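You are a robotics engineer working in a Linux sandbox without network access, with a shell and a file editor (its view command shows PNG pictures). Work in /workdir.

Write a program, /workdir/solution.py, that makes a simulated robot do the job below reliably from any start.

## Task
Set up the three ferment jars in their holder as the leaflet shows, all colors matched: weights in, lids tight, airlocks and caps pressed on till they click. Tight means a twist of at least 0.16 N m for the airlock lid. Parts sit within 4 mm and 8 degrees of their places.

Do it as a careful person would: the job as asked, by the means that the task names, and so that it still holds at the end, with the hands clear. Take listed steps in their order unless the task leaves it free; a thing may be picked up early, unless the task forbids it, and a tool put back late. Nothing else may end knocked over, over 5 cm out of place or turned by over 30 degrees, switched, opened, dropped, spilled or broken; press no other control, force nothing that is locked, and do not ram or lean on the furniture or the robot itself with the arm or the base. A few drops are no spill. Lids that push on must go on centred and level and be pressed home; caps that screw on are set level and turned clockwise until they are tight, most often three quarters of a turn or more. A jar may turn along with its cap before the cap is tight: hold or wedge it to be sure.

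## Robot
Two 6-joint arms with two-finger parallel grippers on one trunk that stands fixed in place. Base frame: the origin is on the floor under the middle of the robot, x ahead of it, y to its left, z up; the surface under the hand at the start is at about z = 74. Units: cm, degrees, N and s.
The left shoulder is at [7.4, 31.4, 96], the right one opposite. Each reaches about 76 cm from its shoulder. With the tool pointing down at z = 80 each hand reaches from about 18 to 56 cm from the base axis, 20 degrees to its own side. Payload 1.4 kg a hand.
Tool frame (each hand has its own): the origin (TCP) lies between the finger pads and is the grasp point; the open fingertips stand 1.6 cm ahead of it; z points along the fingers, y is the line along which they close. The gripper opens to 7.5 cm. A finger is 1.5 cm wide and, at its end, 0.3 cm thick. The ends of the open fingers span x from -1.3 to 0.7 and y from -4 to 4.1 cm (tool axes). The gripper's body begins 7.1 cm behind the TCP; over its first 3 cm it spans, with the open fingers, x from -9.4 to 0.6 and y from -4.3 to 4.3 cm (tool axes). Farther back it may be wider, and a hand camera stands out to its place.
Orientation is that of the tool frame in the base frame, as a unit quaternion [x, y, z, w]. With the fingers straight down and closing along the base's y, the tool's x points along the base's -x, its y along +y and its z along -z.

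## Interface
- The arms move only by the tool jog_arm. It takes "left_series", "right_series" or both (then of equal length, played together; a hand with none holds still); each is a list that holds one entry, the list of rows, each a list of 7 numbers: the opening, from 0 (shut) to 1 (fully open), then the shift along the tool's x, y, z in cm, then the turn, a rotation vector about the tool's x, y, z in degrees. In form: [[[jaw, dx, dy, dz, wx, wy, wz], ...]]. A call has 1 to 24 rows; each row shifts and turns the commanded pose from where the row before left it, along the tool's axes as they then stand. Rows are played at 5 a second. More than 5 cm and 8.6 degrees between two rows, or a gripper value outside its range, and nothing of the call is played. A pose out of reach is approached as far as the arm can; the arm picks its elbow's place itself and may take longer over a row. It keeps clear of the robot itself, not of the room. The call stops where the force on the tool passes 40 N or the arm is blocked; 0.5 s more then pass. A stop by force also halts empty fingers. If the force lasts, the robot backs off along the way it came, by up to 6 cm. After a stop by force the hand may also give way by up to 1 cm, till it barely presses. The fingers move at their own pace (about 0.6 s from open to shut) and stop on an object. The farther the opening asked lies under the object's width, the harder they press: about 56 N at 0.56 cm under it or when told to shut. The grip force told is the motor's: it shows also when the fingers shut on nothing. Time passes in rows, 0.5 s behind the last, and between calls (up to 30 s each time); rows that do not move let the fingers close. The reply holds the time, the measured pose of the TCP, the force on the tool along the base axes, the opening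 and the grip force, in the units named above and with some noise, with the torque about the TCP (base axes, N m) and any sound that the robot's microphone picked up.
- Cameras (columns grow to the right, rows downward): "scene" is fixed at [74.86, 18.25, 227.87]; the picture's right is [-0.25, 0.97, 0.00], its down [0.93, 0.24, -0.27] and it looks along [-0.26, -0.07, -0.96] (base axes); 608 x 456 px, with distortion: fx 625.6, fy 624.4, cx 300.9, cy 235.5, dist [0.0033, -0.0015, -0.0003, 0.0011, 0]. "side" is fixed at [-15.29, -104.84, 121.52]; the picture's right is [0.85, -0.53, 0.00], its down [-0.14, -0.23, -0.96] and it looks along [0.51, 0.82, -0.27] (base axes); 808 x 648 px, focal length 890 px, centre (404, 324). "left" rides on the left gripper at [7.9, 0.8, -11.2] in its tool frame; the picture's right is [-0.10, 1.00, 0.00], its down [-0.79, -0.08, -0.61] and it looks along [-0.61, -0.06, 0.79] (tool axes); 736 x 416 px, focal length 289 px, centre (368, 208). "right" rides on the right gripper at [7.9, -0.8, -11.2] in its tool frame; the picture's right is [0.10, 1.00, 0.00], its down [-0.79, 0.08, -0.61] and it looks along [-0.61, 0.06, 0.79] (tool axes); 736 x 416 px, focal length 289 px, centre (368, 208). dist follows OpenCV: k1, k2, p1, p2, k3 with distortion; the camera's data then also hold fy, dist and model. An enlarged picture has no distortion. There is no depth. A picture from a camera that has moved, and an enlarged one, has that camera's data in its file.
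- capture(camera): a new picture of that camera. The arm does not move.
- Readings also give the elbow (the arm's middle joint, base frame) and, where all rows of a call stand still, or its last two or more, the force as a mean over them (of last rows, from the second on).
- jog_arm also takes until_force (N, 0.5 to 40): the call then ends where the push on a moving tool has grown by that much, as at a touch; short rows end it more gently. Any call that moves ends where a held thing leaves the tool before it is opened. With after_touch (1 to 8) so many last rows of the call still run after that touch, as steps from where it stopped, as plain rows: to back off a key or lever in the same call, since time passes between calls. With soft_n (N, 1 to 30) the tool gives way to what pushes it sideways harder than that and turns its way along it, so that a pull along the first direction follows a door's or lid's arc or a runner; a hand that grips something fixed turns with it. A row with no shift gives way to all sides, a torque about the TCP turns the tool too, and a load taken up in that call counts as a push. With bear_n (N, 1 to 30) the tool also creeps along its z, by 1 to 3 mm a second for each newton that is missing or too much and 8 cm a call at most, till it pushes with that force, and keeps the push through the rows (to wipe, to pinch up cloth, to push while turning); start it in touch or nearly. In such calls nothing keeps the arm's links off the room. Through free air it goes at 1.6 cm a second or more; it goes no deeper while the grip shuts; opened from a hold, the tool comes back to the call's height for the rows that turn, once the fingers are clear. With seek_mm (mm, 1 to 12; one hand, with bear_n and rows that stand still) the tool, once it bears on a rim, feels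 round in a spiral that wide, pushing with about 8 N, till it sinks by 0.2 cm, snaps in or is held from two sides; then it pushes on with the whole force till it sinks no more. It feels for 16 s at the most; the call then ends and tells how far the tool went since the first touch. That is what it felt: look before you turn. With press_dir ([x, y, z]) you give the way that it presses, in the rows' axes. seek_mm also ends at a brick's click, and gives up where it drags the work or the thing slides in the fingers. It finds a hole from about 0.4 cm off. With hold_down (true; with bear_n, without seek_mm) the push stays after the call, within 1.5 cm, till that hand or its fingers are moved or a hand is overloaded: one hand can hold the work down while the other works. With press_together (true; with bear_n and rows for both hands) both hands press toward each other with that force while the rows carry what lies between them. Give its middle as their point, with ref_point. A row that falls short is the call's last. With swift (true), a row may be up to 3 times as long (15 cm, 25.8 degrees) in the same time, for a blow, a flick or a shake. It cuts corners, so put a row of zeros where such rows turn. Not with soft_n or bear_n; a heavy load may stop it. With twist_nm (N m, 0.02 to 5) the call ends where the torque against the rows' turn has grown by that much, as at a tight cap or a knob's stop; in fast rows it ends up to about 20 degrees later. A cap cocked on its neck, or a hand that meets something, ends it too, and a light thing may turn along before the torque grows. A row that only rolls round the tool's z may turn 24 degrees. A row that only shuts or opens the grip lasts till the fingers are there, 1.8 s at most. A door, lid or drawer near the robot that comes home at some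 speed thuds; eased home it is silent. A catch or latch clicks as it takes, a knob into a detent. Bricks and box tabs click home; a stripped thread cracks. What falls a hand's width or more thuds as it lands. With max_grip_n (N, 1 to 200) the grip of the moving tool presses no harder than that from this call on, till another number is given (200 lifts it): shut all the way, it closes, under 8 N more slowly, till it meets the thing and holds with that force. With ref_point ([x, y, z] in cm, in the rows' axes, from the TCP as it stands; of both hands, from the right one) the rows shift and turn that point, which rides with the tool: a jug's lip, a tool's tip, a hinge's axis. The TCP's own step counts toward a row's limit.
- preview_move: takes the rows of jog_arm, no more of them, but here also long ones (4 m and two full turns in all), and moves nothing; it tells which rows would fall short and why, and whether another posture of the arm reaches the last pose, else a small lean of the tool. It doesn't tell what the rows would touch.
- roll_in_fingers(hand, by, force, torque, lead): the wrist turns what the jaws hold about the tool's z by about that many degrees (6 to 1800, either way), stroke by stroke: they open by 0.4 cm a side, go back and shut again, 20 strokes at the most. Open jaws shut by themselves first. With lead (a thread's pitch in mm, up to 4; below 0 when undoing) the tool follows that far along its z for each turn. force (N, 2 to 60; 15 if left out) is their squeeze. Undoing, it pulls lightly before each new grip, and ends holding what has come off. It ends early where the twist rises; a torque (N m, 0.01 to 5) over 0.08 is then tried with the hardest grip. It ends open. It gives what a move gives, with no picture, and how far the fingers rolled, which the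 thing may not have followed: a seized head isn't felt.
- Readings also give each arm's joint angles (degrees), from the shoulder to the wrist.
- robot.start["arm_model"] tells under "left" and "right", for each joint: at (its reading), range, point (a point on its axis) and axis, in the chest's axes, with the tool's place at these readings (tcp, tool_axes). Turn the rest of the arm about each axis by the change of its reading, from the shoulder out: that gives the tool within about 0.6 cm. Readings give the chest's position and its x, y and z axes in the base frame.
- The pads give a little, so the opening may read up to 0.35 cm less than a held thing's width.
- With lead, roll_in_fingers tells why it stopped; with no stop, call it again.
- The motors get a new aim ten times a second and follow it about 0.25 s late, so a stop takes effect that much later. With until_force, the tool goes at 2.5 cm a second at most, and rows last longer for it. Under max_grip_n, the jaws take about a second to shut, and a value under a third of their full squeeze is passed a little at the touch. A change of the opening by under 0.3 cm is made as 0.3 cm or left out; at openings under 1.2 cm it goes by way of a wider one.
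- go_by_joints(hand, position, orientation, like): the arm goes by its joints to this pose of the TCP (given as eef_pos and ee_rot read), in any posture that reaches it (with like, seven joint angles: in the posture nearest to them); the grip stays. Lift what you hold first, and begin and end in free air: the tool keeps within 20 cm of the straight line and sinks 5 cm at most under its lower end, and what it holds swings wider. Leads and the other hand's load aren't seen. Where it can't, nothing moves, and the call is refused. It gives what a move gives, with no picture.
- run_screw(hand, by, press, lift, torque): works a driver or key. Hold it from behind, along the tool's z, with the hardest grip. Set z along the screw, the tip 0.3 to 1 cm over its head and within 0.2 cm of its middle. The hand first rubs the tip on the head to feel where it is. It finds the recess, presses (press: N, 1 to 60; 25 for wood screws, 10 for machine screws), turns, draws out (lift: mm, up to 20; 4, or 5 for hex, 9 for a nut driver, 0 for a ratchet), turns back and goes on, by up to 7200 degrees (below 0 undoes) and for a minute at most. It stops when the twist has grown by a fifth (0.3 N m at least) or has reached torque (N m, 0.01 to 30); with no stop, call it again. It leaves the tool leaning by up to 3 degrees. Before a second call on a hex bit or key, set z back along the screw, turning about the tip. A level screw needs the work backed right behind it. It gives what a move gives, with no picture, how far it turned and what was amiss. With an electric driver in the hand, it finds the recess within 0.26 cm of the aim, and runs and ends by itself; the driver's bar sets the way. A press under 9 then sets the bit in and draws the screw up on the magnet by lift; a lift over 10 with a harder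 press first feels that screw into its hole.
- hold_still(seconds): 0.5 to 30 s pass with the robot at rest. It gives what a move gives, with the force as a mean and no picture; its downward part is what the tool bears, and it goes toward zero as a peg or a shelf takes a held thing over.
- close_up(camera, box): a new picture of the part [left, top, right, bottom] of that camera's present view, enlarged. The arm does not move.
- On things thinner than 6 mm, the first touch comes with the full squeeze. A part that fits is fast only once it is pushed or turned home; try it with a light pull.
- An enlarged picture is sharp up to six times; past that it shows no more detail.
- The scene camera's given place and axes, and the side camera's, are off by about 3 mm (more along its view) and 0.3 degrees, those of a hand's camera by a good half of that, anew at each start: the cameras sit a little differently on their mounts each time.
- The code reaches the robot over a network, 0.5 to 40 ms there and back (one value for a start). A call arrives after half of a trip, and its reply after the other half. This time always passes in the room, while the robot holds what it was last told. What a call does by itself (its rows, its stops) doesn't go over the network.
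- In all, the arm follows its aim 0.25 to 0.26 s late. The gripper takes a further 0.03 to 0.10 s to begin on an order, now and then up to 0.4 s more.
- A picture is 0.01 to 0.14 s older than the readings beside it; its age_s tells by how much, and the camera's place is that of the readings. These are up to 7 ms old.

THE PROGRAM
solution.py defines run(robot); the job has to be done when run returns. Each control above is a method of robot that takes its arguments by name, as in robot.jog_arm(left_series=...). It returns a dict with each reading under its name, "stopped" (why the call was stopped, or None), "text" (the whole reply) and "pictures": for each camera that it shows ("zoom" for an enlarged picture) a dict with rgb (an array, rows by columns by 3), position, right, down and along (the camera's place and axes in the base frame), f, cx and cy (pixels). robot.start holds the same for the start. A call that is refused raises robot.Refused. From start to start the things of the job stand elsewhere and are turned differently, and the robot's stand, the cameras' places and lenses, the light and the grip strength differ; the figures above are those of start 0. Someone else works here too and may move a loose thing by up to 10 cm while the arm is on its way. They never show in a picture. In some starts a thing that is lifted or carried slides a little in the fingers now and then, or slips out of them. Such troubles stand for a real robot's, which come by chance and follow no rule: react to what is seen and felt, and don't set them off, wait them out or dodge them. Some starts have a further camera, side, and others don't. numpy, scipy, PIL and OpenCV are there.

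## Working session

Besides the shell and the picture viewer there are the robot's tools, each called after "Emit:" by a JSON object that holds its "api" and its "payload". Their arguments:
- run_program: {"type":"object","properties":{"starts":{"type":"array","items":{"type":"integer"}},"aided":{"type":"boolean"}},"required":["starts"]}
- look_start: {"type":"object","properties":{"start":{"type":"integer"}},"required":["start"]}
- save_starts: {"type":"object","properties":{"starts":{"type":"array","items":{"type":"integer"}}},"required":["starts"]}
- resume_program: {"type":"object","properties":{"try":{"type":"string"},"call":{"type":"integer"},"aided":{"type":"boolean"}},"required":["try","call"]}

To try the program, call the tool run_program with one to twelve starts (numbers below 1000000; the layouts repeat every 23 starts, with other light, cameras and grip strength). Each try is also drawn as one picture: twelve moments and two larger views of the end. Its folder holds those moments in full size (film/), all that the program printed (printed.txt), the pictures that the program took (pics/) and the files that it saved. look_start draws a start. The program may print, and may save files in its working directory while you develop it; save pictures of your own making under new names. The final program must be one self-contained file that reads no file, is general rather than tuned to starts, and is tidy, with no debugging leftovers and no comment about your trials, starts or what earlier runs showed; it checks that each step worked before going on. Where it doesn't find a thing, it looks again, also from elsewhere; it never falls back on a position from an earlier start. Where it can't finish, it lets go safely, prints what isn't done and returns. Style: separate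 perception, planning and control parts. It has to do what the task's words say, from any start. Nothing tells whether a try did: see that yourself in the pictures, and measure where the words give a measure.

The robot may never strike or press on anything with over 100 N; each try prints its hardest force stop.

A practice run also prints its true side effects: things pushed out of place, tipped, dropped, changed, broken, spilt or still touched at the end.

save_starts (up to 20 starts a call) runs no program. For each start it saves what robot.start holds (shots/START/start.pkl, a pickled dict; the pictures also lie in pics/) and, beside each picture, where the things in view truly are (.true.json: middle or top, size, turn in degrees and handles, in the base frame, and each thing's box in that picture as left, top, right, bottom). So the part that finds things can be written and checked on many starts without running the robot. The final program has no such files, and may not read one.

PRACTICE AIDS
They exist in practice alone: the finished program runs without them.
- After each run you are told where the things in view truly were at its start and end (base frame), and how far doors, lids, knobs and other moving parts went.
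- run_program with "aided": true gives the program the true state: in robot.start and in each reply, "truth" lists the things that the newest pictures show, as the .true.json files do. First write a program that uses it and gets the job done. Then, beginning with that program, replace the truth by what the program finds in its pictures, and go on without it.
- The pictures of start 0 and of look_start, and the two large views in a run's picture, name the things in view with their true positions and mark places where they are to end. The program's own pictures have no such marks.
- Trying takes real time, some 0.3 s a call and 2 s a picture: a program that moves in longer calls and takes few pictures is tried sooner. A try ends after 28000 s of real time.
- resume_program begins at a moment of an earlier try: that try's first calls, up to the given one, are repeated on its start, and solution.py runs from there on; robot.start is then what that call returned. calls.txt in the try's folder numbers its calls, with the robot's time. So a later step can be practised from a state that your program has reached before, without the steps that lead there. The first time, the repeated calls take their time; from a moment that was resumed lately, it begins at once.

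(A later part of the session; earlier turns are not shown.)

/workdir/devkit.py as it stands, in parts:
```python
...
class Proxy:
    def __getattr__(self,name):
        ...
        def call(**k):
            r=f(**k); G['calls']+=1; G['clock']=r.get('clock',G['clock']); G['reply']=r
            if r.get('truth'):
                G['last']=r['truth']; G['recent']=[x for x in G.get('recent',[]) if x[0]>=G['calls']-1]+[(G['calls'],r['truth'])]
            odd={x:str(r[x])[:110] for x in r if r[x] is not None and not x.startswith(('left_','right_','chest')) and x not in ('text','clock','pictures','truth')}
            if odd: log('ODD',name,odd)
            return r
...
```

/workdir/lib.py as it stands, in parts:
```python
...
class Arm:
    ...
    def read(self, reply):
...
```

```bash
cd /workdir; cat src/c_vision.py src/d_detect.py
```

```text
# ======================================================================================
# Perception: pictures and the fit of a shape to their edges
# ======================================================================================

class View:
    """A picture with its camera. blockers lists (shape, pose) of what may hide things in it."""

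    def __init__(self, picture, camera=None, blockers=()):
        self.rgb = picture['rgb']
        self.size = self.rgb.shape[1::-1]
        self.focal = np.array([picture['f'], picture.get('fy', picture['f'])], float)
        self.centre = np.array([picture['cx'], picture['cy']], float) - 0.5
        if camera is None:
            u, _, vt = np.linalg.svd(np.column_stack([picture[k] for k in ('right', 'down', 'along')]))
            camera = pose(picture['position'], u @ vt)
        self.camera = camera
        self.blockers = list(blockers)
        self._features = {}

    @property
    def eye(self):
        return self.camera[:3, 3]

    def depth(self, points):
        return (points - self.eye) @ self.camera[:3, 2]

    def project(self, points):
        R = self.camera[:3, :3]
        x, y, z = R.T @ np.reshape(points, (-1, 3)).T - (self.eye @ R)[:, None]
        z = np.maximum(z, 0.1)
        pixels = np.stack([x / z * self.focal[0] + self.centre[0], y / z * self.focal[1] + self.centre[1]], -1)
        return pixels.reshape(np.shape(points)[:-1] + (2,))

    def rays(self, pixels):
        flat = (np.asarray(pixels, float) - self.centre) / self.focal
        return unit(np.concatenate([flat, np.ones_like(flat[..., :1])], -1) @ self.camera[:3, :3].T)

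    def on_plane(self, pixels, z):
        rays = self.rays(pixels)
        return self.eye + rays * (z - self.eye[2]) / np.minimum(rays[..., 2:], -1e-3)

    def scale(self, point):
        """Pixels per cm at that point."""
        return self.focal[0] / max(self.depth(point), 1.0)

    def shows(self, points, border=2, margin=0.15):
        pixels = self.project(points)
        seen = ((pixels > border) & (pixels < np.array(self.size) - 1 - border)).all(-1) & (self.depth(points) > 2)
        rays = unit(points - self.eye)
        for shape, T in self.blockers:
            towards = T[:3, 3] - self.eye
            if ((rays @ towards) ** 2 > towards @ towards - (shape.reach + 0.5) ** 2).any():
                seen &= ~shape.hides(-towards @ T[:3, :3], (points - T[:3, 3]) @ T[:3, :3], margin)
        return seen

    def features(self, blur):
        """Brightness and two colour ratios, all logarithmic, so that shade changes only the first."""
        blur = round(blur, 1)
        if blur not in self._features:
            r, g, b = np.log(cv2.GaussianBlur(self.rgb.astype(np.float32), (0, 0), blur) + 18).transpose(2, 0, 1)
            self._features[blur] = np.dstack([(r + g + b) / 3 * 0.6, (r - g) * 1.6, (g - b) * 1.2])
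        return self._features[blur]


def sample(image, pixels):
    pixels = pixels.astype(np.float32)
    return cv2.remap(image, pixels[..., 0], pixels[..., 1], cv2.INTER_LINEAR, borderMode=cv2.BORDER_REPLICATE)


def seen_edges(view, shape, T, spacing):
    """The visible edge points of a shape, with their pixels, normals in the picture and weights."""
    points, tangents, weights = shape.edges(apply(inv(T), view.eye), spacing)
    points, tangents = apply(T, points), tangents @ T[:3, :3].T
    seen = view.shows(points)
    points, tangents, weights = points[seen], tangents[seen], weights[seen]
    pixels = view.project(points)
    run = view.project(points + 0.01 * tangents) - pixels
    length = np.linalg.norm(run, axis=1) * 100 * view.depth(points) / view.focal[0]
    return points, pixels, unit(run) @ [[0, 1], [-1, 0]], weights * np.minimum(length, 1)


def edge_profiles(view, pixels, normals, reach, step):
    """How much of an edge there is along each normal, within reach steps of the pixel."""
    offsets = np.arange(-reach - 1, reach + 2) * step
    image = view.features(max(0.7, 0.7 * step))
    line = pixels[:, None] + offsets[None, :, None] * normals[:, None]
    aside = (normals @ [[0, 1], [-1, 0]])[:, None] * 1.5 * step
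    values = sum(sample(image, line + k * aside) for k in (-1, 0, 1)) / 3
    return offsets[1:-1], np.linalg.norm(values[:, 2:] - values[:, :-2], axis=-1)


def edge_peaks(offsets, strength):
    """The local maxima of the profiles: their exact offsets and a saturating measure of their height."""
    before, here, after = strength[:, :-2], strength[:, 1:-1], strength[:, 2:]
    peak = (here >= before) & (here > after)
    shift = 0.5 * (before - after) / np.minimum(before - 2 * here + after, -1e-6)
    at = offsets[1:-1] + np.where(peak, shift, 0) * (offsets[1] - offsets[0])
    return at, peak * here ** 2 / (here ** 2 + 0.08 ** 2)


def pixel_jacobian(view, points, normals, centre):
    """How far each point moves along its normal for a small shift and turn about centre."""
    R = view.camera[:3, :3]
    local = (points - view.eye) @ R
    n = normals * view.focal / local[:, 2:]
    direction = np.c_[n, -(n * local[:, :2]).sum(1) / local[:, 2]] @ R.T
    return np.c_[direction, np.cross(points - centre, direction)]


def spread(shift, turn, axes=None):
    """The information matrix of a pose known to these standard deviations (cm, degrees) along axes."""
    axes = np.eye(3) if axes is None else axes
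    frame = np.kron(np.eye(2), axes)
    deviation = np.r_[np.broadcast_to(shift, 3), np.broadcast_to(turn, 3) * DEG]
    return frame @ np.diag(deviation ** -2.0) @ frame.T


def surprise(T, mean, information):
    off = difference(T, mean)
    return off @ information @ off


class Fit:
    """A fitted pose, what the picture alone tells of it, and how much of the outline was found."""

    def __init__(self, T, information=np.zeros((6, 6)), score=0.0, length=0.0, surprise=0.0):
        self.T, self.information, self.score, self.length, self.surprise = T, information, score, length, surprise
        self.merit = score - 0.004 * surprise


class EdgeMatch:
    """The edges that one picture has near those of a shape, looked for at a sharpness of width cm."""

    def __init__(self, view, shape, T, width, spacing):
        self.view, self.spacing = view, spacing
        points, self.pixels, self.normals, self.weights = seen_edges(view, shape, T, spacing)
        self.local = apply(inv(T), points)
        scale = view.scale(T[:3, 3])
        self.width = max(width * scale, 0.8)
        self.noise = max(self.width, 0.03 * scale) ** 2 * max(1.0, 1.0 / spacing)
        if len(points):
            step = max(0.64, 0.012 * scale, self.width / 3)
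            reach = int(3 * self.width / step) + 2
            self.at, self.height = edge_peaks(*edge_profiles(view, self.pixels, self.normals, reach, step))

    def pull(self, T):
        """The information that these edges give on the pose, their pull on it, and the length of them found."""
        points = apply(T, self.local)
        gaps = self.at - ((self.view.project(points) - self.pixels) * self.normals).sum(1)[:, None]
        match = self.height * np.exp(-0.5 * (gaps / self.width) ** 2)
        total = match.sum(1)
        J = pixel_jacobian(self.view, points, self.normals, T[:3, 3])
        weighted = J.T * self.weights * total / (total + 0.15) / self.noise
        return weighted @ J, weighted @ ((match * gaps).sum(1) / (total + 1e-9)), self.weights @ match.max(1) * self.spacing


def fit_pose(views, shape, start, information, mean=None, slack=0.3, spacing=0.2):
    """Moves the shape from start, by about slack cm at the most, till its edges lie on the pictures'."""
    T, mean = start, start if mean is None else mean
    finest = max(0.8 / max(view.scale(T[:3, 3]) for view in views), 0.015)
    count = int(np.clip(np.log(slack / finest) / np.log(1.6), 1, 8)) + 1
    for width in np.geomspace(max(slack, finest), finest, count):
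        matches = [match for match in (EdgeMatch(view, shape, T, width, spacing) for view in views) if len(match.local) >= 8]
        if not matches:
            return Fit(T)
        for _ in range(4):
            measured, pull, found = (sum(terms) for terms in zip(*(match.pull(T) for match in matches)))
            T = stepped(T, np.linalg.solve(measured + information, pull + information @ difference(mean, T)))
    length = sum(match.weights.sum() for match in matches) * spacing
    return Fit(T, measured, found / length, length, surprise(T, mean, information))


def transport(offset):
    """Takes a small shift and turn about one point to the same motion about a point offset from it."""
    A = np.eye(6)
    A[:3, 3:] = np.cross(np.eye(3), offset).T
    return A


def search_pose(views, shape, mean, information, spacing=0.2, tries=3, count=1500):
    """Fits the shape from the most promising of many poses drawn from what is known of it."""
    draws = np.random.default_rng(0).normal(size=(count, 6)) @ np.linalg.cholesky(np.linalg.inv(information)).T
    draws = np.vstack([np.zeros(6), 1.3 * draws])
    turns = Rotation.from_rotvec(draws[:, 3:]).as_matrix().transpose(0, 2, 1)
    promise, shifts, slack = 0, [], 0
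    for view in views:
        points, pixels, normals, weights = seen_edges(view, shape, mean, 2 * spacing)
        if len(points) < 8:
            continue
        pick = np.linspace(0, len(points) - 1, min(len(points), 60 + 100 // len(views))).astype(int)
        at = view.project((points[pick] - mean[:3, 3]) @ turns + (mean[:3, 3] + draws[:, :3])[:, None])
        scale = view.scale(mean[:3, 3])
        shifts.append(((at - pixels[pick]) * normals[pick]).sum(-1) / scale)
        step = float(np.clip(shifts[-1].std() / 7, max(1 / scale, 0.05), max(1.5 / scale, 0.3)))
        image, across = view.features(0.8 * step * scale), normals[pick] * step * scale
        change = ((sample(image, at + across) - sample(image, at - across)) ** 2).sum(-1)
        promise = promise + change / (change + 0.15 ** 2) @ weights[pick] * len(points) / len(pick)
        slack = max(slack, 1.5 * step)
    if not shifts:
        return Fit(mean)
    shifts, starts = np.hstack(shifts), []
    for i in np.argsort(-promise)[:60]:
        if len(starts) < tries and all(np.abs(shifts[i] - shifts[j]).mean() > slack for j in starts):
            starts.append(i)
    fits = [fit_pose(views, shape, stepped(mean, draws[i]), information, mean, slack, spacing) for i in starts]
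    return max(fits, key=lambda fit: fit.merit)


# ======================================================================================
# Perception: finding things by their colours
# ======================================================================================

TABLE_COLOUR = np.array([0.93, 1.0, 0.89])
TABLE_AREA = ((16.0, -62.0), (84.0, 76.0))


def table_grid(low, high, z, step):
    x, y = (np.arange(a, b + step / 2, step) for a, b in zip(low, high))
    return np.dstack([*np.meshgrid(x, y), np.full((len(y), len(x)), z)])


def colour_balance(views):
    """The gains of red, green and blue that give the table its true colour in one camera's pictures."""
    grid = table_grid((20, -35), (60, 55), TABLE, 1.5).reshape(-1, 3)
    colours = np.vstack([sample(v.rgb, v.project(grid)[None])[0][v.shows(grid)] for v in views]) + 1.0
    ratios = colours / colours[:, 1:2] / TABLE_COLOUR
    table = (np.abs(ratios - 1).max(1) < 0.17) & (colours[:, 1] > 50)
    return 1 / np.median(ratios[table], axis=0) if table.sum() > 30 else np.ones(3)


def ramp(x, low, high):
    return np.clip((x - low) / (high - low), 0, 1)


def paint_maps(rgb):
    """For each paint, how much each pixel looks like it, from 0 to 1."""
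    hue, saturation, value = cv2.split(cv2.cvtColor(rgb, cv2.COLOR_RGB2HSV))
    pale = saturation - 0.28 * ramp(value, 130, 45)

    def tint(hues, saturations, saturation=saturation):
        around = (hue - hues[0]) % 360 + hues[0]
        fits = np.minimum(ramp(around, *hues[:2]), ramp(around, hues[3], hues[2]))
        return np.minimum(fits, ramp(saturation, *saturations))

    table = tint((55, 70, 150, 175), (0.0, 0.04)) * ramp(pale, 0.3, 0.2)
    vivid = ramp(saturation + 0.001 * (value - 180) - 0.012 * (hue - 30), 0.62, 0.72)
    glaring = ramp(value, 215, 240) * ramp(hue, 35, 32)
    orange = tint((4, 12, 36, 40), (0.36, 0.44)) * np.maximum(vivid, glaring)
    bluish = ramp((0.8 * rgb[..., 0] + rgb[..., 2]) / (rgb[..., 1] + 0.1), 1.62, 1.665)
    maps = {
        'green': tint((74, 86, 130, 145), (0.2, 0.3), pale), 'green jar': tint((44, 52, 130, 145), (0.18, 0.28), pale),
        'purple': tint((280, 300, 350, 362), (0.13, 0.22)), 'purple jar': tint((280, 300, 368, 378), (0.2, 0.35)),
        'orange': orange, 'orange jar': np.maximum(orange, tint((4, 12, 24, 28), (0.45, 0.58))),
        'blue': np.maximum(tint((135, 165, 220, 250), (0.03, 0.07)) * bluish, 0.45 * ramp(pale, 0.06, 0.0)),
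        'clear': ramp(saturation, 0.45, 0.33) * (1 - 0.6 * table * ramp(saturation, 0.05, 0.1)),
        'wood': tint((8, 16, 46, 54), (0.28, 0.4)),
        'table': tint((55, 70, 190, 205), (0.0, 0.04)) * ramp(pale, 0.34, 0.24),
        'white': ramp(saturation, 0.33, 0.25) * ramp(value, 70, 110) * (1 - table),
    }
    for paint in maps:
        lit = ramp(value, 40, 80) if paint.startswith('orange') else ramp(value, 14, 32)
        maps[paint] = 0.35 + (maps[paint] - 0.35) * lit
    return {**maps, 'black': ramp(value, 110, 70) * ramp(saturation * value, 45, 25)}


def silhouette(points, to_pixels, image, value):
    corners = cv2.convexHull(np.round(np.clip(to_pixels(points), -2000, 4000) * 16).astype(np.int32))
    cv2.fillConvexPoly(image, corners, value, shift=4)


class Sight:
    """The paints that one shot shows, and which of its pixels are not yet accounted for."""

    def __init__(self, shot, gains):
        self.shot = shot
        rgb = cv2.GaussianBlur(shot.view().rgb.astype(np.float32), (0, 0), 0.8)
        self.paints = paint_maps(rgb * gains.astype(np.float32))
        self.account_for(())

    def account_for(self, things):
        self.view = view = self.shot.view()
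        regions = [apply(T, hull.points) for shape, T in view.blockers for hull in shape.hulls]
        regions += [apply(thing.T, points) for thing in things for points in thing.shape.covers]
        mask = np.ones(view.size[::-1], np.float32)
        for points in regions:
            if view.depth(points).min() > 1:
                silhouette(points, view.project, mask, 0)
        self.open = cv2.erode(mask, np.ones((5, 5)))

    def seen_from_above(self, grid, paints):
        """For each paint, on a level grid: +1 where it is seen, -1 where it is not, 0 where hidden."""
        pixels = self.view.project(grid)
        inside = ((pixels > 0) & (pixels < np.array(self.view.size) - 1)).all(-1) & (self.view.depth(grid) > 3)
        weight = (inside * sample(self.open, pixels) * ramp(unit(self.view.eye - grid)[..., 2], 0.3, 0.65)).astype(np.float32)
        return {paint: (2 * sample(self.paints[paint], pixels) - 1) * weight for paint in paints}, weight


def merged_from_above(sights, grid, paints):
    seen = [sight.seen_from_above(grid, paints) for sight in sights]
    total = np.maximum(sum(weight for _, weight in seen), 0.5)
    return {paint: sum(maps[paint] for maps, _ in seen) / total for paint in paints}


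def correlate(image, kernel):
    return cv2.filter2D(image, -1, kernel.astype(np.float32), borderType=cv2.BORDER_CONSTANT)


def find_flat(sights, pattern, z, yaws, taken=(), step=0.7):
    """The best pose for a flat pattern of (low corner, high corner, paint, weight), and its score up to 1."""
    grid = table_grid(*TABLE_AREA, z, step)
    paints = {patch[2] for patch in pattern}
    maps = merged_from_above(sights, grid, paints)
    half = int(max(np.linalg.norm(box(*patch[:2]), axis=1).max() for patch in pattern) / step) + 1
    best = (-np.inf, None)
    for yaw in yaws:
        R = rot(UP * yaw)
        kernels = np.zeros((len(pattern), 2 * half + 1, 2 * half + 1), np.float32)
        for kernel, (low, high, _, weight) in zip(kernels, pattern):
            silhouette(box(low, high), lambda p: p @ R[:2, :2].T / step + half, kernel, 1)
            kernel *= weight / kernel.sum() / sum(abs(patch[3]) for patch in pattern)
        score = sum(correlate(maps[paint], sum(k for k, patch in zip(kernels, pattern) if patch[2] == paint))
                    for paint in paints)
        for T in taken:
            score[np.linalg.norm(grid - T[:3, 3], axis=-1) < 15] = -1
        at = np.unravel_index(score.argmax(), score.shape)
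        best = max(best, (score[at], pose((*grid[at][:2], TABLE), R)), key=lambda pair: pair[0])
    return best[1], best[0]


def board_pattern(x, y):
    """A wooden board with bare table round it."""
    inner = [((-x, -y), (x, 1.5 - y)), ((-x, y - 1.5), (x, y)), ((-x, -y), (1.5 - x, y)), ((x - 1.5, -y), (x, y))]
    outer = [((-x, -y - 2), (x, -y - 0.5)), ((-x, y + 0.5), (x, y + 2)), ((-x - 2, -y), (-x - 0.5, y)), ((x + 0.5, -y), (x + 2, y))]
    return ([((-x, -y), (x, y), 'wood', 2)] + [(*patch, 'wood', 1) for patch in inner]
            + [(*patch, 'table', 1) for patch in outer])


HOLDER_PATTERN = board_pattern(14.5, 5.5) + [
    ((k * POCKET_PITCH - 3, LABEL_OFFSET - 0.9), (k * POCKET_PITCH + 3, LABEL_OFFSET + 0.9), colour, 3)
    for k, colour in zip((-1, 0), ('green', 'purple'))]
LEAFLET_PATTERN = [((0.5, -20), (2.5, 20), 'white', 3), ((-2.5, -20), (-0.5, 20), 'table', 3),
                   ((0.5, -20), (2.5, -17), 'white', 0.5), ((0.5, 17), (2.5, 20), 'white', 0.5),
                   ((0.5, -26), (2, -23), 'white', -0.5), ((0.5, 23), (2, 26), 'white', -0.5)]


def own_paint(thing):
    return 'blue' if thing.kind == 'weight' else thing.colour + ' jar' * (thing.kind == 'jar')


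def colour_share(sight, thing, others):
    """How much of the thing's colour shows where it is thought to be; None if that place can't be seen."""
    view = sight.shot.view(others)
    facing = thing.shape.coat[~thing.shape.hides(apply(inv(thing.T), view.eye), thing.shape.coat, -0.05)]
    points = apply(thing.T, facing)
    seen = view.shows(points, 6, 0.6)
    if seen.sum() < max(12, 0.6 * len(points)) or view.scale(thing.T[:3, 3]) < 6:
        return None
    size = int(0.7 * view.scale(thing.T[:3, 3])) | 1
    paint = cv2.dilate(cv2.blur(sight.paints[own_paint(thing)], (3, 3)), np.ones((size, size)))
    return sample(paint, view.project(points[seen])[None]).mean()


def colour_spots(sights, paint, z, count, holder):
    """The places at that height with the most of a paint that is not yet accounted for."""
    grid = table_grid(*TABLE_AREA, z, 0.5)
    seen = [sight.seen_from_above(grid, [paint]) for sight in sights]
    amount = sum(np.maximum(maps[paint], 0) for maps, _ in seen) / (sum(weight for _, weight in seen) + 1)
    if paint.startswith('orange') and holder.local is not None:
        amount[(np.abs(apply(inv(holder.T), grid)[..., :2]) < np.array(HOLDER_SIZE[:2]) / 2 + 1).all(-1)] *= 0.3
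    amount = cv2.GaussianBlur(amount, (0, 0), 2.4) - 0.8 * cv2.GaussianBlur(amount, (0, 0), 8)
    spots = []
    while len(spots) < count and amount.max() > 0.02:
        spots.append(grid[np.unravel_index(amount.argmax(), amount.shape)])
        amount[np.linalg.norm(grid - spots[-1], axis=-1) < 3.2] = 0
    return spots


def match_paints(sights, thing, poses, spot, reach, step=0.3):
    """Slides the thing from each pose, by up to reach, to where its paints match. Gives (score, pose) for each."""
    own, near = own_paint(thing), int(reach / step)
    half = int((4 + 1.1 * thing.shape.middle[2]) / step)
    grid = table_grid(spot[:2] - (half + near) * step, spot[:2] + (half + near) * step, spot[2], step)
    names = [own if paint == 'own' else paint for _, paint in thing.shape.paints]
    regions = [[apply(T, points) for points, _ in thing.shape.paints] for T in poses]
    total, area = np.zeros((2, len(poses), (2 * near + 1) ** 2))
    for sight in sights:
        maps, weight = sight.seen_from_above(grid, set(names))
        eye = sight.view.eye
        if weight[half:-half, half:-half].max() < 0.1:
            continue

        def to_cells(points):
            flat = eye + (points - eye) * (spot[2] - eye[2]) / np.minimum(points[:, 2:] - eye[2], -1)
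            return (flat - spot)[:, :2] / step + half

        def summed(image, masks):
            used = masks.any(0)
            windows = np.lib.stride_tricks.sliding_window_view(image, used.shape)[:, :, used]
            return masks[:, used].astype(np.float32) @ windows.reshape(total.shape[1], -1).T * step ** 2 * unit(eye - spot)[2]

        drawn = np.zeros((len(poses), 2 * half + 1, 2 * half + 1), np.uint8)
        for image, posed in zip(drawn, regions):
            for points, name in sorted(zip(posed, names), key=lambda pair: -np.linalg.norm(pair[0].mean(0) - eye)):
                silhouette(points, to_cells, image, names.index(name) + 1)
        shares = {name: (drawn == names.index(name) + 1) * (0.4 if name == 'clear' else 1) for name in names}
        around = np.array([cv2.dilate(image, np.ones((5, 5))) > 0 for image in drawn]) & (drawn == 0)
        score = sum(summed(maps[name], share) for name, share in shares.items()) - 0.7 * summed(np.maximum(maps[own], 0), around)
        seen = summed(weight, sum(shares.values()))
        if sight.shot.hand is None:
            seen = seen * ramp(score / (seen + 0.1), -0.6, -0.2)
            score = np.maximum(score, -0.2 * seen)
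        total, area = total + score, area + seen
    scores = total / (area + 0.3 * np.pi * thing.shape.radius ** 2)
    return [(score.max(), shifted(T, (np.r_[divmod(score.argmax(), 2 * near + 1)[::-1], near] - near) * step))
            for T, score in zip(poses, scores)]
```

```bash
cd /workdir; for s in 103 110 111 112 113 114 115 116 117 118 119 120; do echo "== $s"; grep -E "PRINT|ODD" runs/024_start$s/dev.txt | grep -v "'heard': 'snap'}" | cut -c1-200 | awk '!seen[substr($0,index($0,"]"))]++' | head -8; done
```

```text
== 103
[1 3s] ODD jog_arm {"left joints allow a turn about the tool's z of": '[120.0, -120.0]'}
[2 6s] ODD jog_arm {"right joints allow a turn about the tool's z of": '[120.0, -120.0]'}
[3 6s] ODD close_up {'2.00 times; it has an f, cx and cy of its own': ''}
[4 6s] ODD close_up {'2.01 times; it has an f, cx and cy of its own': ''}
[7 8s] ODD capture {'taken': ''}
[22 41s] ODD close_up {'2.31 times; it has an f, cx and cy of its own': ''}
[26 45s] ODD close_up {'1.68 times; it has an f, cx and cy of its own': ''}
[30 55s] ODD jog_arm {"left joints allow a turn about the tool's z of": '[130.0, -110.0]'}
== 110
[1 2s] ODD jog_arm {"right joints allow a turn about the tool's z of": '[120.0, -120.0]'}
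[2 2s] ODD close_up {'2.35 times; it has an f, cx and cy of its own': ''}
[3 2s] ODD close_up {'2.12 times; it has an f, cx and cy of its own': ''}
[4 2s] ODD close_up {'2.34 times; it has an f, cx and cy of its own': ''}
[5 5s] ODD jog_arm {"left joints allow a turn about the tool's z of": '[120.0, -120.0]'}
[6 5s] ODD capture {'taken': ''}
[19 42s] ODD jog_arm {"left joints allow a turn about the tool's z of": '[130.0, -110.0]'}
[21 42s] ODD close_up {'2.18 times; it has an f, cx and cy of its own': ''}
== 111
[1 2s] ODD jog_arm {"right joints allow a turn about the tool's z of": '[120.0, -120.0]'}
[2 2s] ODD close_up {'3.05 times; it has an f, cx and cy of its own': ''}
[3 2s] ODD close_up {'2.70 times; it has an f, cx and cy of its own': ''}
[4 2s] ODD close_up {'2.36 times; it has an f, cx and cy of its own': ''}
[5 5s] ODD jog_arm {"left joints allow a turn about the tool's z of": '[120.0, -120.0]'}
[6 5s] ODD capture {'taken': ''}
[18 22s] PRINT Not done: green jar, purple jar, orange jar, weight, weight, weight, green lid, purple lid, orange lid, green airlock, purple airlock, orange airlock, green cap, purple cap, orange cap.
== 112
[1 2s] ODD jog_arm {"left joints allow a turn about the tool's z of": '[120.0, -120.0]'}
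[2 5s] ODD jog_arm {"right joints allow a turn about the tool's z of": '[120.0, -120.0]'}
[3 5s] ODD close_up {'1.95 times; it has an f, cx and cy of its own': ''}
[4 5s] ODD close_up {'1.77 times; it has an f, cx and cy of its own': ''}
[5 5s] ODD close_up {'2.08 times; it has an f, cx and cy of its own': ''}
[7 8s] ODD capture {'taken': ''}
[20 45s] ODD jog_arm {"left joints allow a turn about the tool's z of": '[80.0, -150.0]'}
[22 45s] ODD close_up {'2.32 times; it has an f, cx and cy of its own': ''}
== 113
[1 2s] ODD jog_arm {"left joints allow a turn about the tool's z of": '[120.0, -120.0]'}
[2 5s] ODD jog_arm {"right joints allow a turn about the tool's z of": '[120.0, -120.0]'}
[3 5s] ODD close_up {'2.21 times; it has an f, cx and cy of its own': ''}
[4 5s] ODD close_up {'1.96 times; it has an f, cx and cy of its own': ''}
[5 5s] ODD close_up {'2.23 times; it has an f, cx and cy of its own': ''}
[7 7s] ODD capture {'taken': ''}
[20 46s] ODD jog_arm {"left joints allow a turn about the tool's z of": '[150.0, -80.0]'}
[22 46s] ODD close_up {'2.47 times; it has an f, cx and cy of its own': ''}
== 114
[1 4s] ODD jog_arm {"right joints allow a turn about the tool's z of": '[120.0, -120.0]'}
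[2 4s] ODD close_up {'1.58 times; it has an f, cx and cy of its own': ''}
[3 4s] ODD close_up {'1.65 times; it has an f, cx and cy of its own': ''}
[4 4s] ODD close_up {'1.71 times; it has an f, cx and cy of its own': ''}
[5 6s] ODD jog_arm {"left joints allow a turn about the tool's z of": '[120.0, -120.0]'}
[6 6s] ODD capture {'taken': ''}
[19 40s] ODD jog_arm {"left joints allow a turn about the tool's z of": '[90.0, -150.0]'}
[21 40s] ODD close_up {'2.08 times; it has an f, cx and cy of its own': ''}
== 115
[1 2s] ODD jog_arm {"right joints allow a turn about the tool's z of": '[120.0, -120.0]'}
[2 2s] ODD close_up {'2.39 times; it has an f, cx and cy of its own': ''}
[3 2s] ODD close_up {'2.16 times; it has an f, cx and cy of its own': ''}
[4 2s] ODD close_up {'2.17 times; it has an f, cx and cy of its own': ''}
[5 5s] ODD jog_arm {"left joints allow a turn about the tool's z of": '[120.0, -120.0]'}
[6 5s] ODD capture {'taken': ''}
[26 43s] ODD close_up {'1.70 times; it has an f, cx and cy of its own': ''}
[30 52s] ODD jog_arm {"left joints allow a turn about the tool's z of": '[200.0, -40.0]'}
== 116
[1 3s] ODD jog_arm {"left joints allow a turn about the tool's z of": '[120.0, -120.0]'}
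[2 5s] ODD jog_arm {"right joints allow a turn about the tool's z of": '[120.0, -120.0]'}
[3 5s] ODD close_up {'1.72 times; it has an f, cx and cy of its own': ''}
[4 5s] ODD close_up {'1.69 times; it has an f, cx and cy of its own': ''}
[5 5s] ODD close_up {'1.70 times; it has an f, cx and cy of its own': ''}
[7 8s] ODD capture {'taken': ''}
[20 45s] ODD jog_arm {"left joints allow a turn about the tool's z of": '[120.0, -110.0]'}
[22 45s] ODD close_up {'2.41 times; it has an f, cx and cy of its own': ''}
== 117
[1 2s] ODD jog_arm {"left joints allow a turn about the tool's z of": '[120.0, -120.0]', 'head pan, tilt': '[-1.2, 54.7]'}
[2 2s] ODD close_up {'2.55 times; it has an f, cx and cy of its own': ''}
[3 2s] ODD close_up {'2.52 times; it has an f, cx and cy of its own': ''}
[4 2s] ODD close_up {'2.50 times; it has an f, cx and cy of its own': ''}
[6 5s] ODD capture {'taken': ''}
[12 15s] ODD jog_arm {"right joints allow a turn about the tool's z of": '[120.0, -120.0]', 'head pan, tilt': '[-1.2, 54.7]'}
[19 39s] ODD jog_arm {"left joints allow a turn about the tool's z of": '[130.0, -110.0]', 'head pan, tilt': '[-1.2, 54.7]'}
[21 39s] ODD close_up {'2.37 times; it has an f, cx and cy of its own': ''}
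== 118
[1 2s] ODD jog_arm {"left joints allow a turn about the tool's z of": '[120.0, -120.0]'}
[2 5s] ODD jog_arm {"right joints allow a turn about the tool's z of": '[120.0, -120.0]'}
[3 5s] ODD close_up {'1.81 times; it has an f, cx and cy of its own': ''}
[4 5s] ODD close_up {'1.67 times; it has an f, cx and cy of its own': ''}
[5 5s] ODD close_up {'2.18 times; it has an f, cx and cy of its own': ''}
[7 7s] ODD capture {'taken': ''}
[20 41s] ODD jog_arm {"left joints allow a turn about the tool's z of": '[120.0, -110.0]'}
[22 41s] ODD close_up {'2.10 times; it has an f, cx and cy of its own': ''}
== 119
[1 2s] ODD jog_arm {"right joints allow a turn about the tool's z of": '[120.0, -120.0]'}
[2 2s] ODD close_up {'2.80 times; it has an f, cx and cy of its own': ''}
[3 2s] ODD close_up {'2.35 times; it has an f, cx and cy of its own': ''}
[4 2s] ODD close_up {'2.18 times; it has an f, cx and cy of its own': ''}
[5 5s] ODD jog_arm {"left joints allow a turn about the tool's z of": '[120.0, -120.0]'}
[6 5s] ODD capture {'taken': ''}
[19 39s] ODD jog_arm {"left joints allow a turn about the tool's z of": '[140.0, -100.0]'}
[21 39s] ODD close_up {'2.37 times; it has an f, cx and cy of its own': ''}
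== 120
[1 3s] ODD jog_arm {"left joints allow a turn about the tool's z of": '[120.0, -120.0]'}
[2 5s] ODD jog_arm {"right joints allow a turn about the tool's z of": '[120.0, -120.0]'}
[3 5s] ODD close_up {'1.80 times; it has an f, cx and cy of its own': ''}
[4 5s] ODD close_up {'1.73 times; it has an f, cx and cy of its own': ''}
[5 5s] ODD close_up {'1.76 times; it has an f, cx and cy of its own': ''}
[7 7s] ODD capture {'taken': ''}
[22 42s] ODD close_up {'2.43 times; it has an f, cx and cy of its own': ''}
[25 46s] ODD close_up {'1.77 times; it has an f, cx and cy of its own': ''}
```

```bash
cd /workdir; cat runs/024_start*/dev.txt | grep ODD | grep -oE "['\"][^'\"]*['\"]:" | sed -E 's/[0-9.]+ times/N times/' | sort | uniq -c | sort -rn | head -20; cat runs/024_start*/dev.txt | grep ODD | grep -E "short|stopped|fell|slip|left the" | cut -c1-230 | head -20; cat runs/024_start*/dev.txt | grep -oE "'heard': '[^']*'" | sort | uniq -c
cat > L <<'EOF'
#!/bin/sh
# L run from to [grep -v pattern]
sed -E "s/[\"'](left|right) joints allow[^]]*\]',? ?//g; s/'head pan, tilt': '[^']*',? ?//; s/'[0-9.]+ times;[^']*': '',? ?//; s/'taken': '',? ?//" /workdir/runs/$1/dev.txt | grep -Ev "ODD [a-z_]+ \{\}" | awk -v a=${2:-0} -v b=${3:-99999} '{n=substr($1,2)+0; if(n>=a&&n<=b)print}' | grep -Ev "${4:-XXXX}" | sed -E 's/ +/ /g; s/\[ /[/g; s/ \]/]/g' | cut -c1-190
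EOF
python - <<'EOF'
s=open('/workdir/devkit.py').read()
s=s.replace("x not in ('text','clock','pictures','truth')}","x not in ('text','clock','pictures','truth','taken') and 'joints allow' not in x and 'head pan' not in x and 'times; it' not in x}")
open('/workdir/devkit.py','w').write(s)
EOF
for s in 103 110 111 112 113 114 115 116 117 118 119 120; do echo "== $s"; grep -E "PRINT" runs/024_start$s/dev.txt | cut -c1-150 ; done
```

```text
   5495 's z of":
   1794 'N times; it has an f, cx and cy of its own':
    856 'taken':
    751 'head pan, tilt':
     56 'stopped':
     46 'heard':
     17 'stopped in row 24 (left hand)':
     10 'stopped in row 6 (left hand)':
      7 'stopped in row 7 (left hand)':
      6 'stopped in row 3 (left hand)':
      5 'stopped in row 4 (left hand)':
      3 'stopped in row 5 (left hand)':
      3 'stopped in row 11 (left hand)':
      2 'stopped in row 9 (left hand)':
      2 'stopped in row 8 (left hand)':
      1 'stopped in row 10 (left hand)':
[324 447s] ODD jog_arm {'stopped': 'stopped in row 3 (left hand): the torque grew by the amount asked; the commanded pose is now the measured one', "left joints allow a turn about the tool's z of": '[180.0, -60.0]', 'stopped in ro
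[330 455s] ODD jog_arm {'stopped': 'stopped in row 5 (left hand): the torque grew by the amount asked; the commanded pose is now the measured one', "left joints allow a turn about the tool's z of": '[170.0, -60.0]', 'stopped in ro
[426 594s] ODD jog_arm {'stopped': 'stopped in row 24 (left hand): the torque grew by the amount asked; the commanded pose is now the measured one', "left joints allow a turn about the tool's z of": '[40.0, -200.0]', 'stopped in r
[433 607s] ODD jog_arm {'stopped': 'stopped in row 5 (left hand): the torque grew by the amount asked; the commanded pose is now the measured one', "left joints allow a turn about the tool's z of": '[210.0, -30.0]', 'stopped in ro
[512 734s] ODD jog_arm {'stopped': 'stopped in row 24 (left hand): the torque grew by the amount asked; the commanded pose is now the measured one', "left joints allow a turn about the tool's z of": '[40.0, -200.0]', 'stopped in r
[519 746s] ODD jog_arm {'stopped': 'stopped in row 3 (left hand): the torque grew by the amount asked; the commanded pose is now the measured one', "left joints allow a turn about the tool's z of": '[210.0, -30.0]', 'stopped in ro
[304 435s] ODD jog_arm {'stopped': 'stopped in row 3 (left hand): the torque grew by the amount asked; the commanded pose is now the measured one', "left joints allow a turn about the tool's z of": '[180.0, -60.0]', 'stopped in ro
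[310 441s] ODD jog_arm {'stopped': 'stopped in row 3 (left hand): the torque grew by the amount asked; the commanded pose is now the measured one', "left joints allow a turn about the tool's z of": '[190.0, -50.0]', 'stopped in ro
[406 580s] ODD jog_arm {'stopped': 'stopped in row 24 (left hand): the torque grew by the amount asked; the commanded pose is now the measured one', "left joints allow a turn about the tool's z of": '[40.0, -200.0]', 'stopped in r
[412 593s] ODD jog_arm {'stopped': 'stopped in row 6 (left hand): the torque grew by the amount asked; the commanded pose is now the measured one', "left joints allow a turn about the tool's z of": '[210.0, -30.0]', 'stopped in ro
[477 708s] ODD jog_arm {'stopped': 'stopped in row 24 (left hand): the torque grew by the amount asked; the commanded pose is now the measured one', "left joints allow a turn about the tool's z of": '[40.0, -200.0]', 'stopped in r
[484 722s] ODD jog_arm {'stopped': 'stopped in row 6 (left hand): the torque grew by the amount asked; the commanded pose is now the measured one', "left joints allow a turn about the tool's z of": '[210.0, -30.0]', 'stopped in ro
[311 437s] ODD jog_arm {'stopped': 'stopped in row 11 (left hand): the torque grew by the amount asked; the commanded pose is now the measured one', "left joints allow a turn about the tool's z of": '[100.0, -140.0]', 'stopped in 
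[318 449s] ODD jog_arm {'stopped': 'stopped in row 7 (left hand): the torque grew by the amount asked; the commanded pose is now the measured one', "left joints allow a turn about the tool's z of": '[150.0, -90.0]', 'stopped in ro
[395 581s] ODD jog_arm {'stopped': 'stopped in row 3 (left hand): the torque grew by the amount asked; the commanded pose is now the measured one', "left joints allow a turn about the tool's z of": '[180.0, -60.0]', 'stopped in ro
[401 588s] ODD jog_arm {'stopped': 'stopped in row 4 (left hand): the torque grew by the amount asked; the commanded pose is now the measured one', "left joints allow a turn about the tool's z of": '[180.0, -60.0]', 'stopped in ro
[465 701s] ODD jog_arm {'stopped': 'stopped in row 24 (left hand): the torque grew by the amount asked; the commanded pose is now the measured one', "left joints allow a turn about the tool's z of": '[30.0, -200.0]', 'stopped in r
[471 714s] ODD jog_arm {'stopped': 'stopped in row 6 (left hand): the torque grew by the amount asked; the commanded pose is now the measured one', "left joints allow a turn about the tool's z of": '[200.0, -40.0]', 'stopped in ro
[118 154s] ODD jog_arm {'stopped': 'stopped in row 4 (left hand): the held thing left the tool; the commanded pose is now the measured one', "left joints allow a turn about the tool's z of": '[130.0, -110.0]', 'stopped in row 4 (l
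[368 525s] ODD jog_arm {'stopped': 'stopped in row 7 (left hand): the torque grew by the amount asked; the commanded pose is now the measured one', "left joints allow a turn about the tool's z of": '[130.0, -110.0]', 'stopped in r
     44 'heard': 'snap'
      1 'heard': 'thud'
      1 'heard': 'thud, thud, thud'
== 103
[605 863s] PRINT purple airlock: the right arm was held up
[969 1250s] PRINT All three jars are set up.
== 110
[813 1114s] PRINT All three jars are set up.
== 111
[18 22s] PRINT Not done: green jar, purple jar, orange jar, weight, weight, weight, green lid, purple lid, orange lid, green airlock, purple airlock, 
== 112
[828 1164s] PRINT All three jars are set up.
== 113
[256 340s] PRINT green lid: the holder has moved
[263 346s] PRINT green lid: the holder has moved
[270 352s] PRINT green lid: the holder has moved
[277 358s] PRINT green lid: the holder has moved
[284 364s] PRINT green lid: the holder has moved
[291 371s] PRINT green lid: the holder has moved
[298 377s] PRINT green lid: the holder has moved
[305 383s] PRINT green lid: the holder has moved
[310 386s] PRINT Giving up the green lid could not be fitted
[322 407s] PRINT Not done: green lid, purple lid, orange lid, green airlock, purple airlock, orange airlock, green cap, purple cap, orange cap.
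== 114
[118 154s] PRINT orange jar: stopped in row 4 (left hand): the held thing left the tool; the commanded pose is now the measured one
[826 1163s] PRINT All three jars are set up.
== 115
[240 326s] PRINT orange lid: the orange lid is not where it was
[250 349s] PRINT orange lid: the orange lid is not where it was
[287 415s] PRINT orange lid: the holder has moved
[657 971s] PRINT green airlock: the green airlock has moved
[697 1051s] PRINT green airlock: the holder has moved
[704 1058s] PRINT green airlock: the holder has moved
[711 1065s] PRINT green airlock: the holder has moved
[718 1073s] PRINT green airlock: the holder has moved
[725 1080s] PRINT green airlock: the holder has moved
[732 1088s] PRINT green airlock: the holder has moved
[739 1094s] PRINT green airlock: the holder has moved
[744 1097s] PRINT Giving up the green airlock could not be fitted
[756 1120s] PRINT Not done: green airlock, green cap, purple cap, orange cap.
== 116
[665 960s] PRINT green airlock: the fingers stay 0.6 cm from their place on the green airlock
[834 1168s] PRINT green cap: the holder has moved
[871 1218s] PRINT All three jars are set up.
== 117
[260 333s] PRINT orange lid: the holder has moved
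[893 1172s] PRINT orange cap: the orange cap does not go in
[1086 1385s] PRINT All three jars are set up.
== 118
[538 822s] PRINT orange airlock: the orange airlock has moved
[541 824s] PRINT orange airlock: the orange airlock is not where it was
[822 1194s] PRINT All three jars are set up.
== 119
[74 99s] PRINT purple jar: stopped in row 5 (left hand): the held thing left the tool; the commanded pose is now the measured one
[108 157s] PRINT purple jar: the purple jar is not where it was
[136 213s] PRINT purple jar: the purple jar is not where it was
[164 270s] PRINT purple jar: the purple jar is not where it was
[192 325s] PRINT purple jar: the purple jar is not where it was
[220 380s] PRINT purple jar: the purple jar is not where it was
[248 436s] PRINT purple jar: the purple jar is not where it was
[276 492s] PRINT purple jar: the purple jar is not where it was
[282 503s] PRINT Giving up the purple jar could not be fitted
[284 518s] PRINT Not done: green jar, purple jar, weight, weight, weight, green lid, purple lid, orange lid, green airlock, purple airlock, orange air
== 120
[540 805s] PRINT orange airlock: the right arm cannot reach there
[542 815s] PRINT orange airlock: the orange airlock cannot be fitted as it is held
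[543 816s] PRINT orange airlock: the orange airlock cannot be fitted as it is held
[544 817s] PRINT orange airlock: the orange airlock cannot be fitted as it is held
[545 818s] PRINT orange airlock: the orange airlock cannot be fitted as it is held
[546 820s] PRINT orange airlock: the orange airlock cannot be fitted as it is held
[546 820s] PRINT orange airlock: the orange airlock cannot be fitted as it is held
[546 820s] PRINT Giving up the orange airlock could not be fitted
[550 830s] PRINT Not done: green airlock, purple airlock, orange airlock, green cap, purple cap, orange cap.
```

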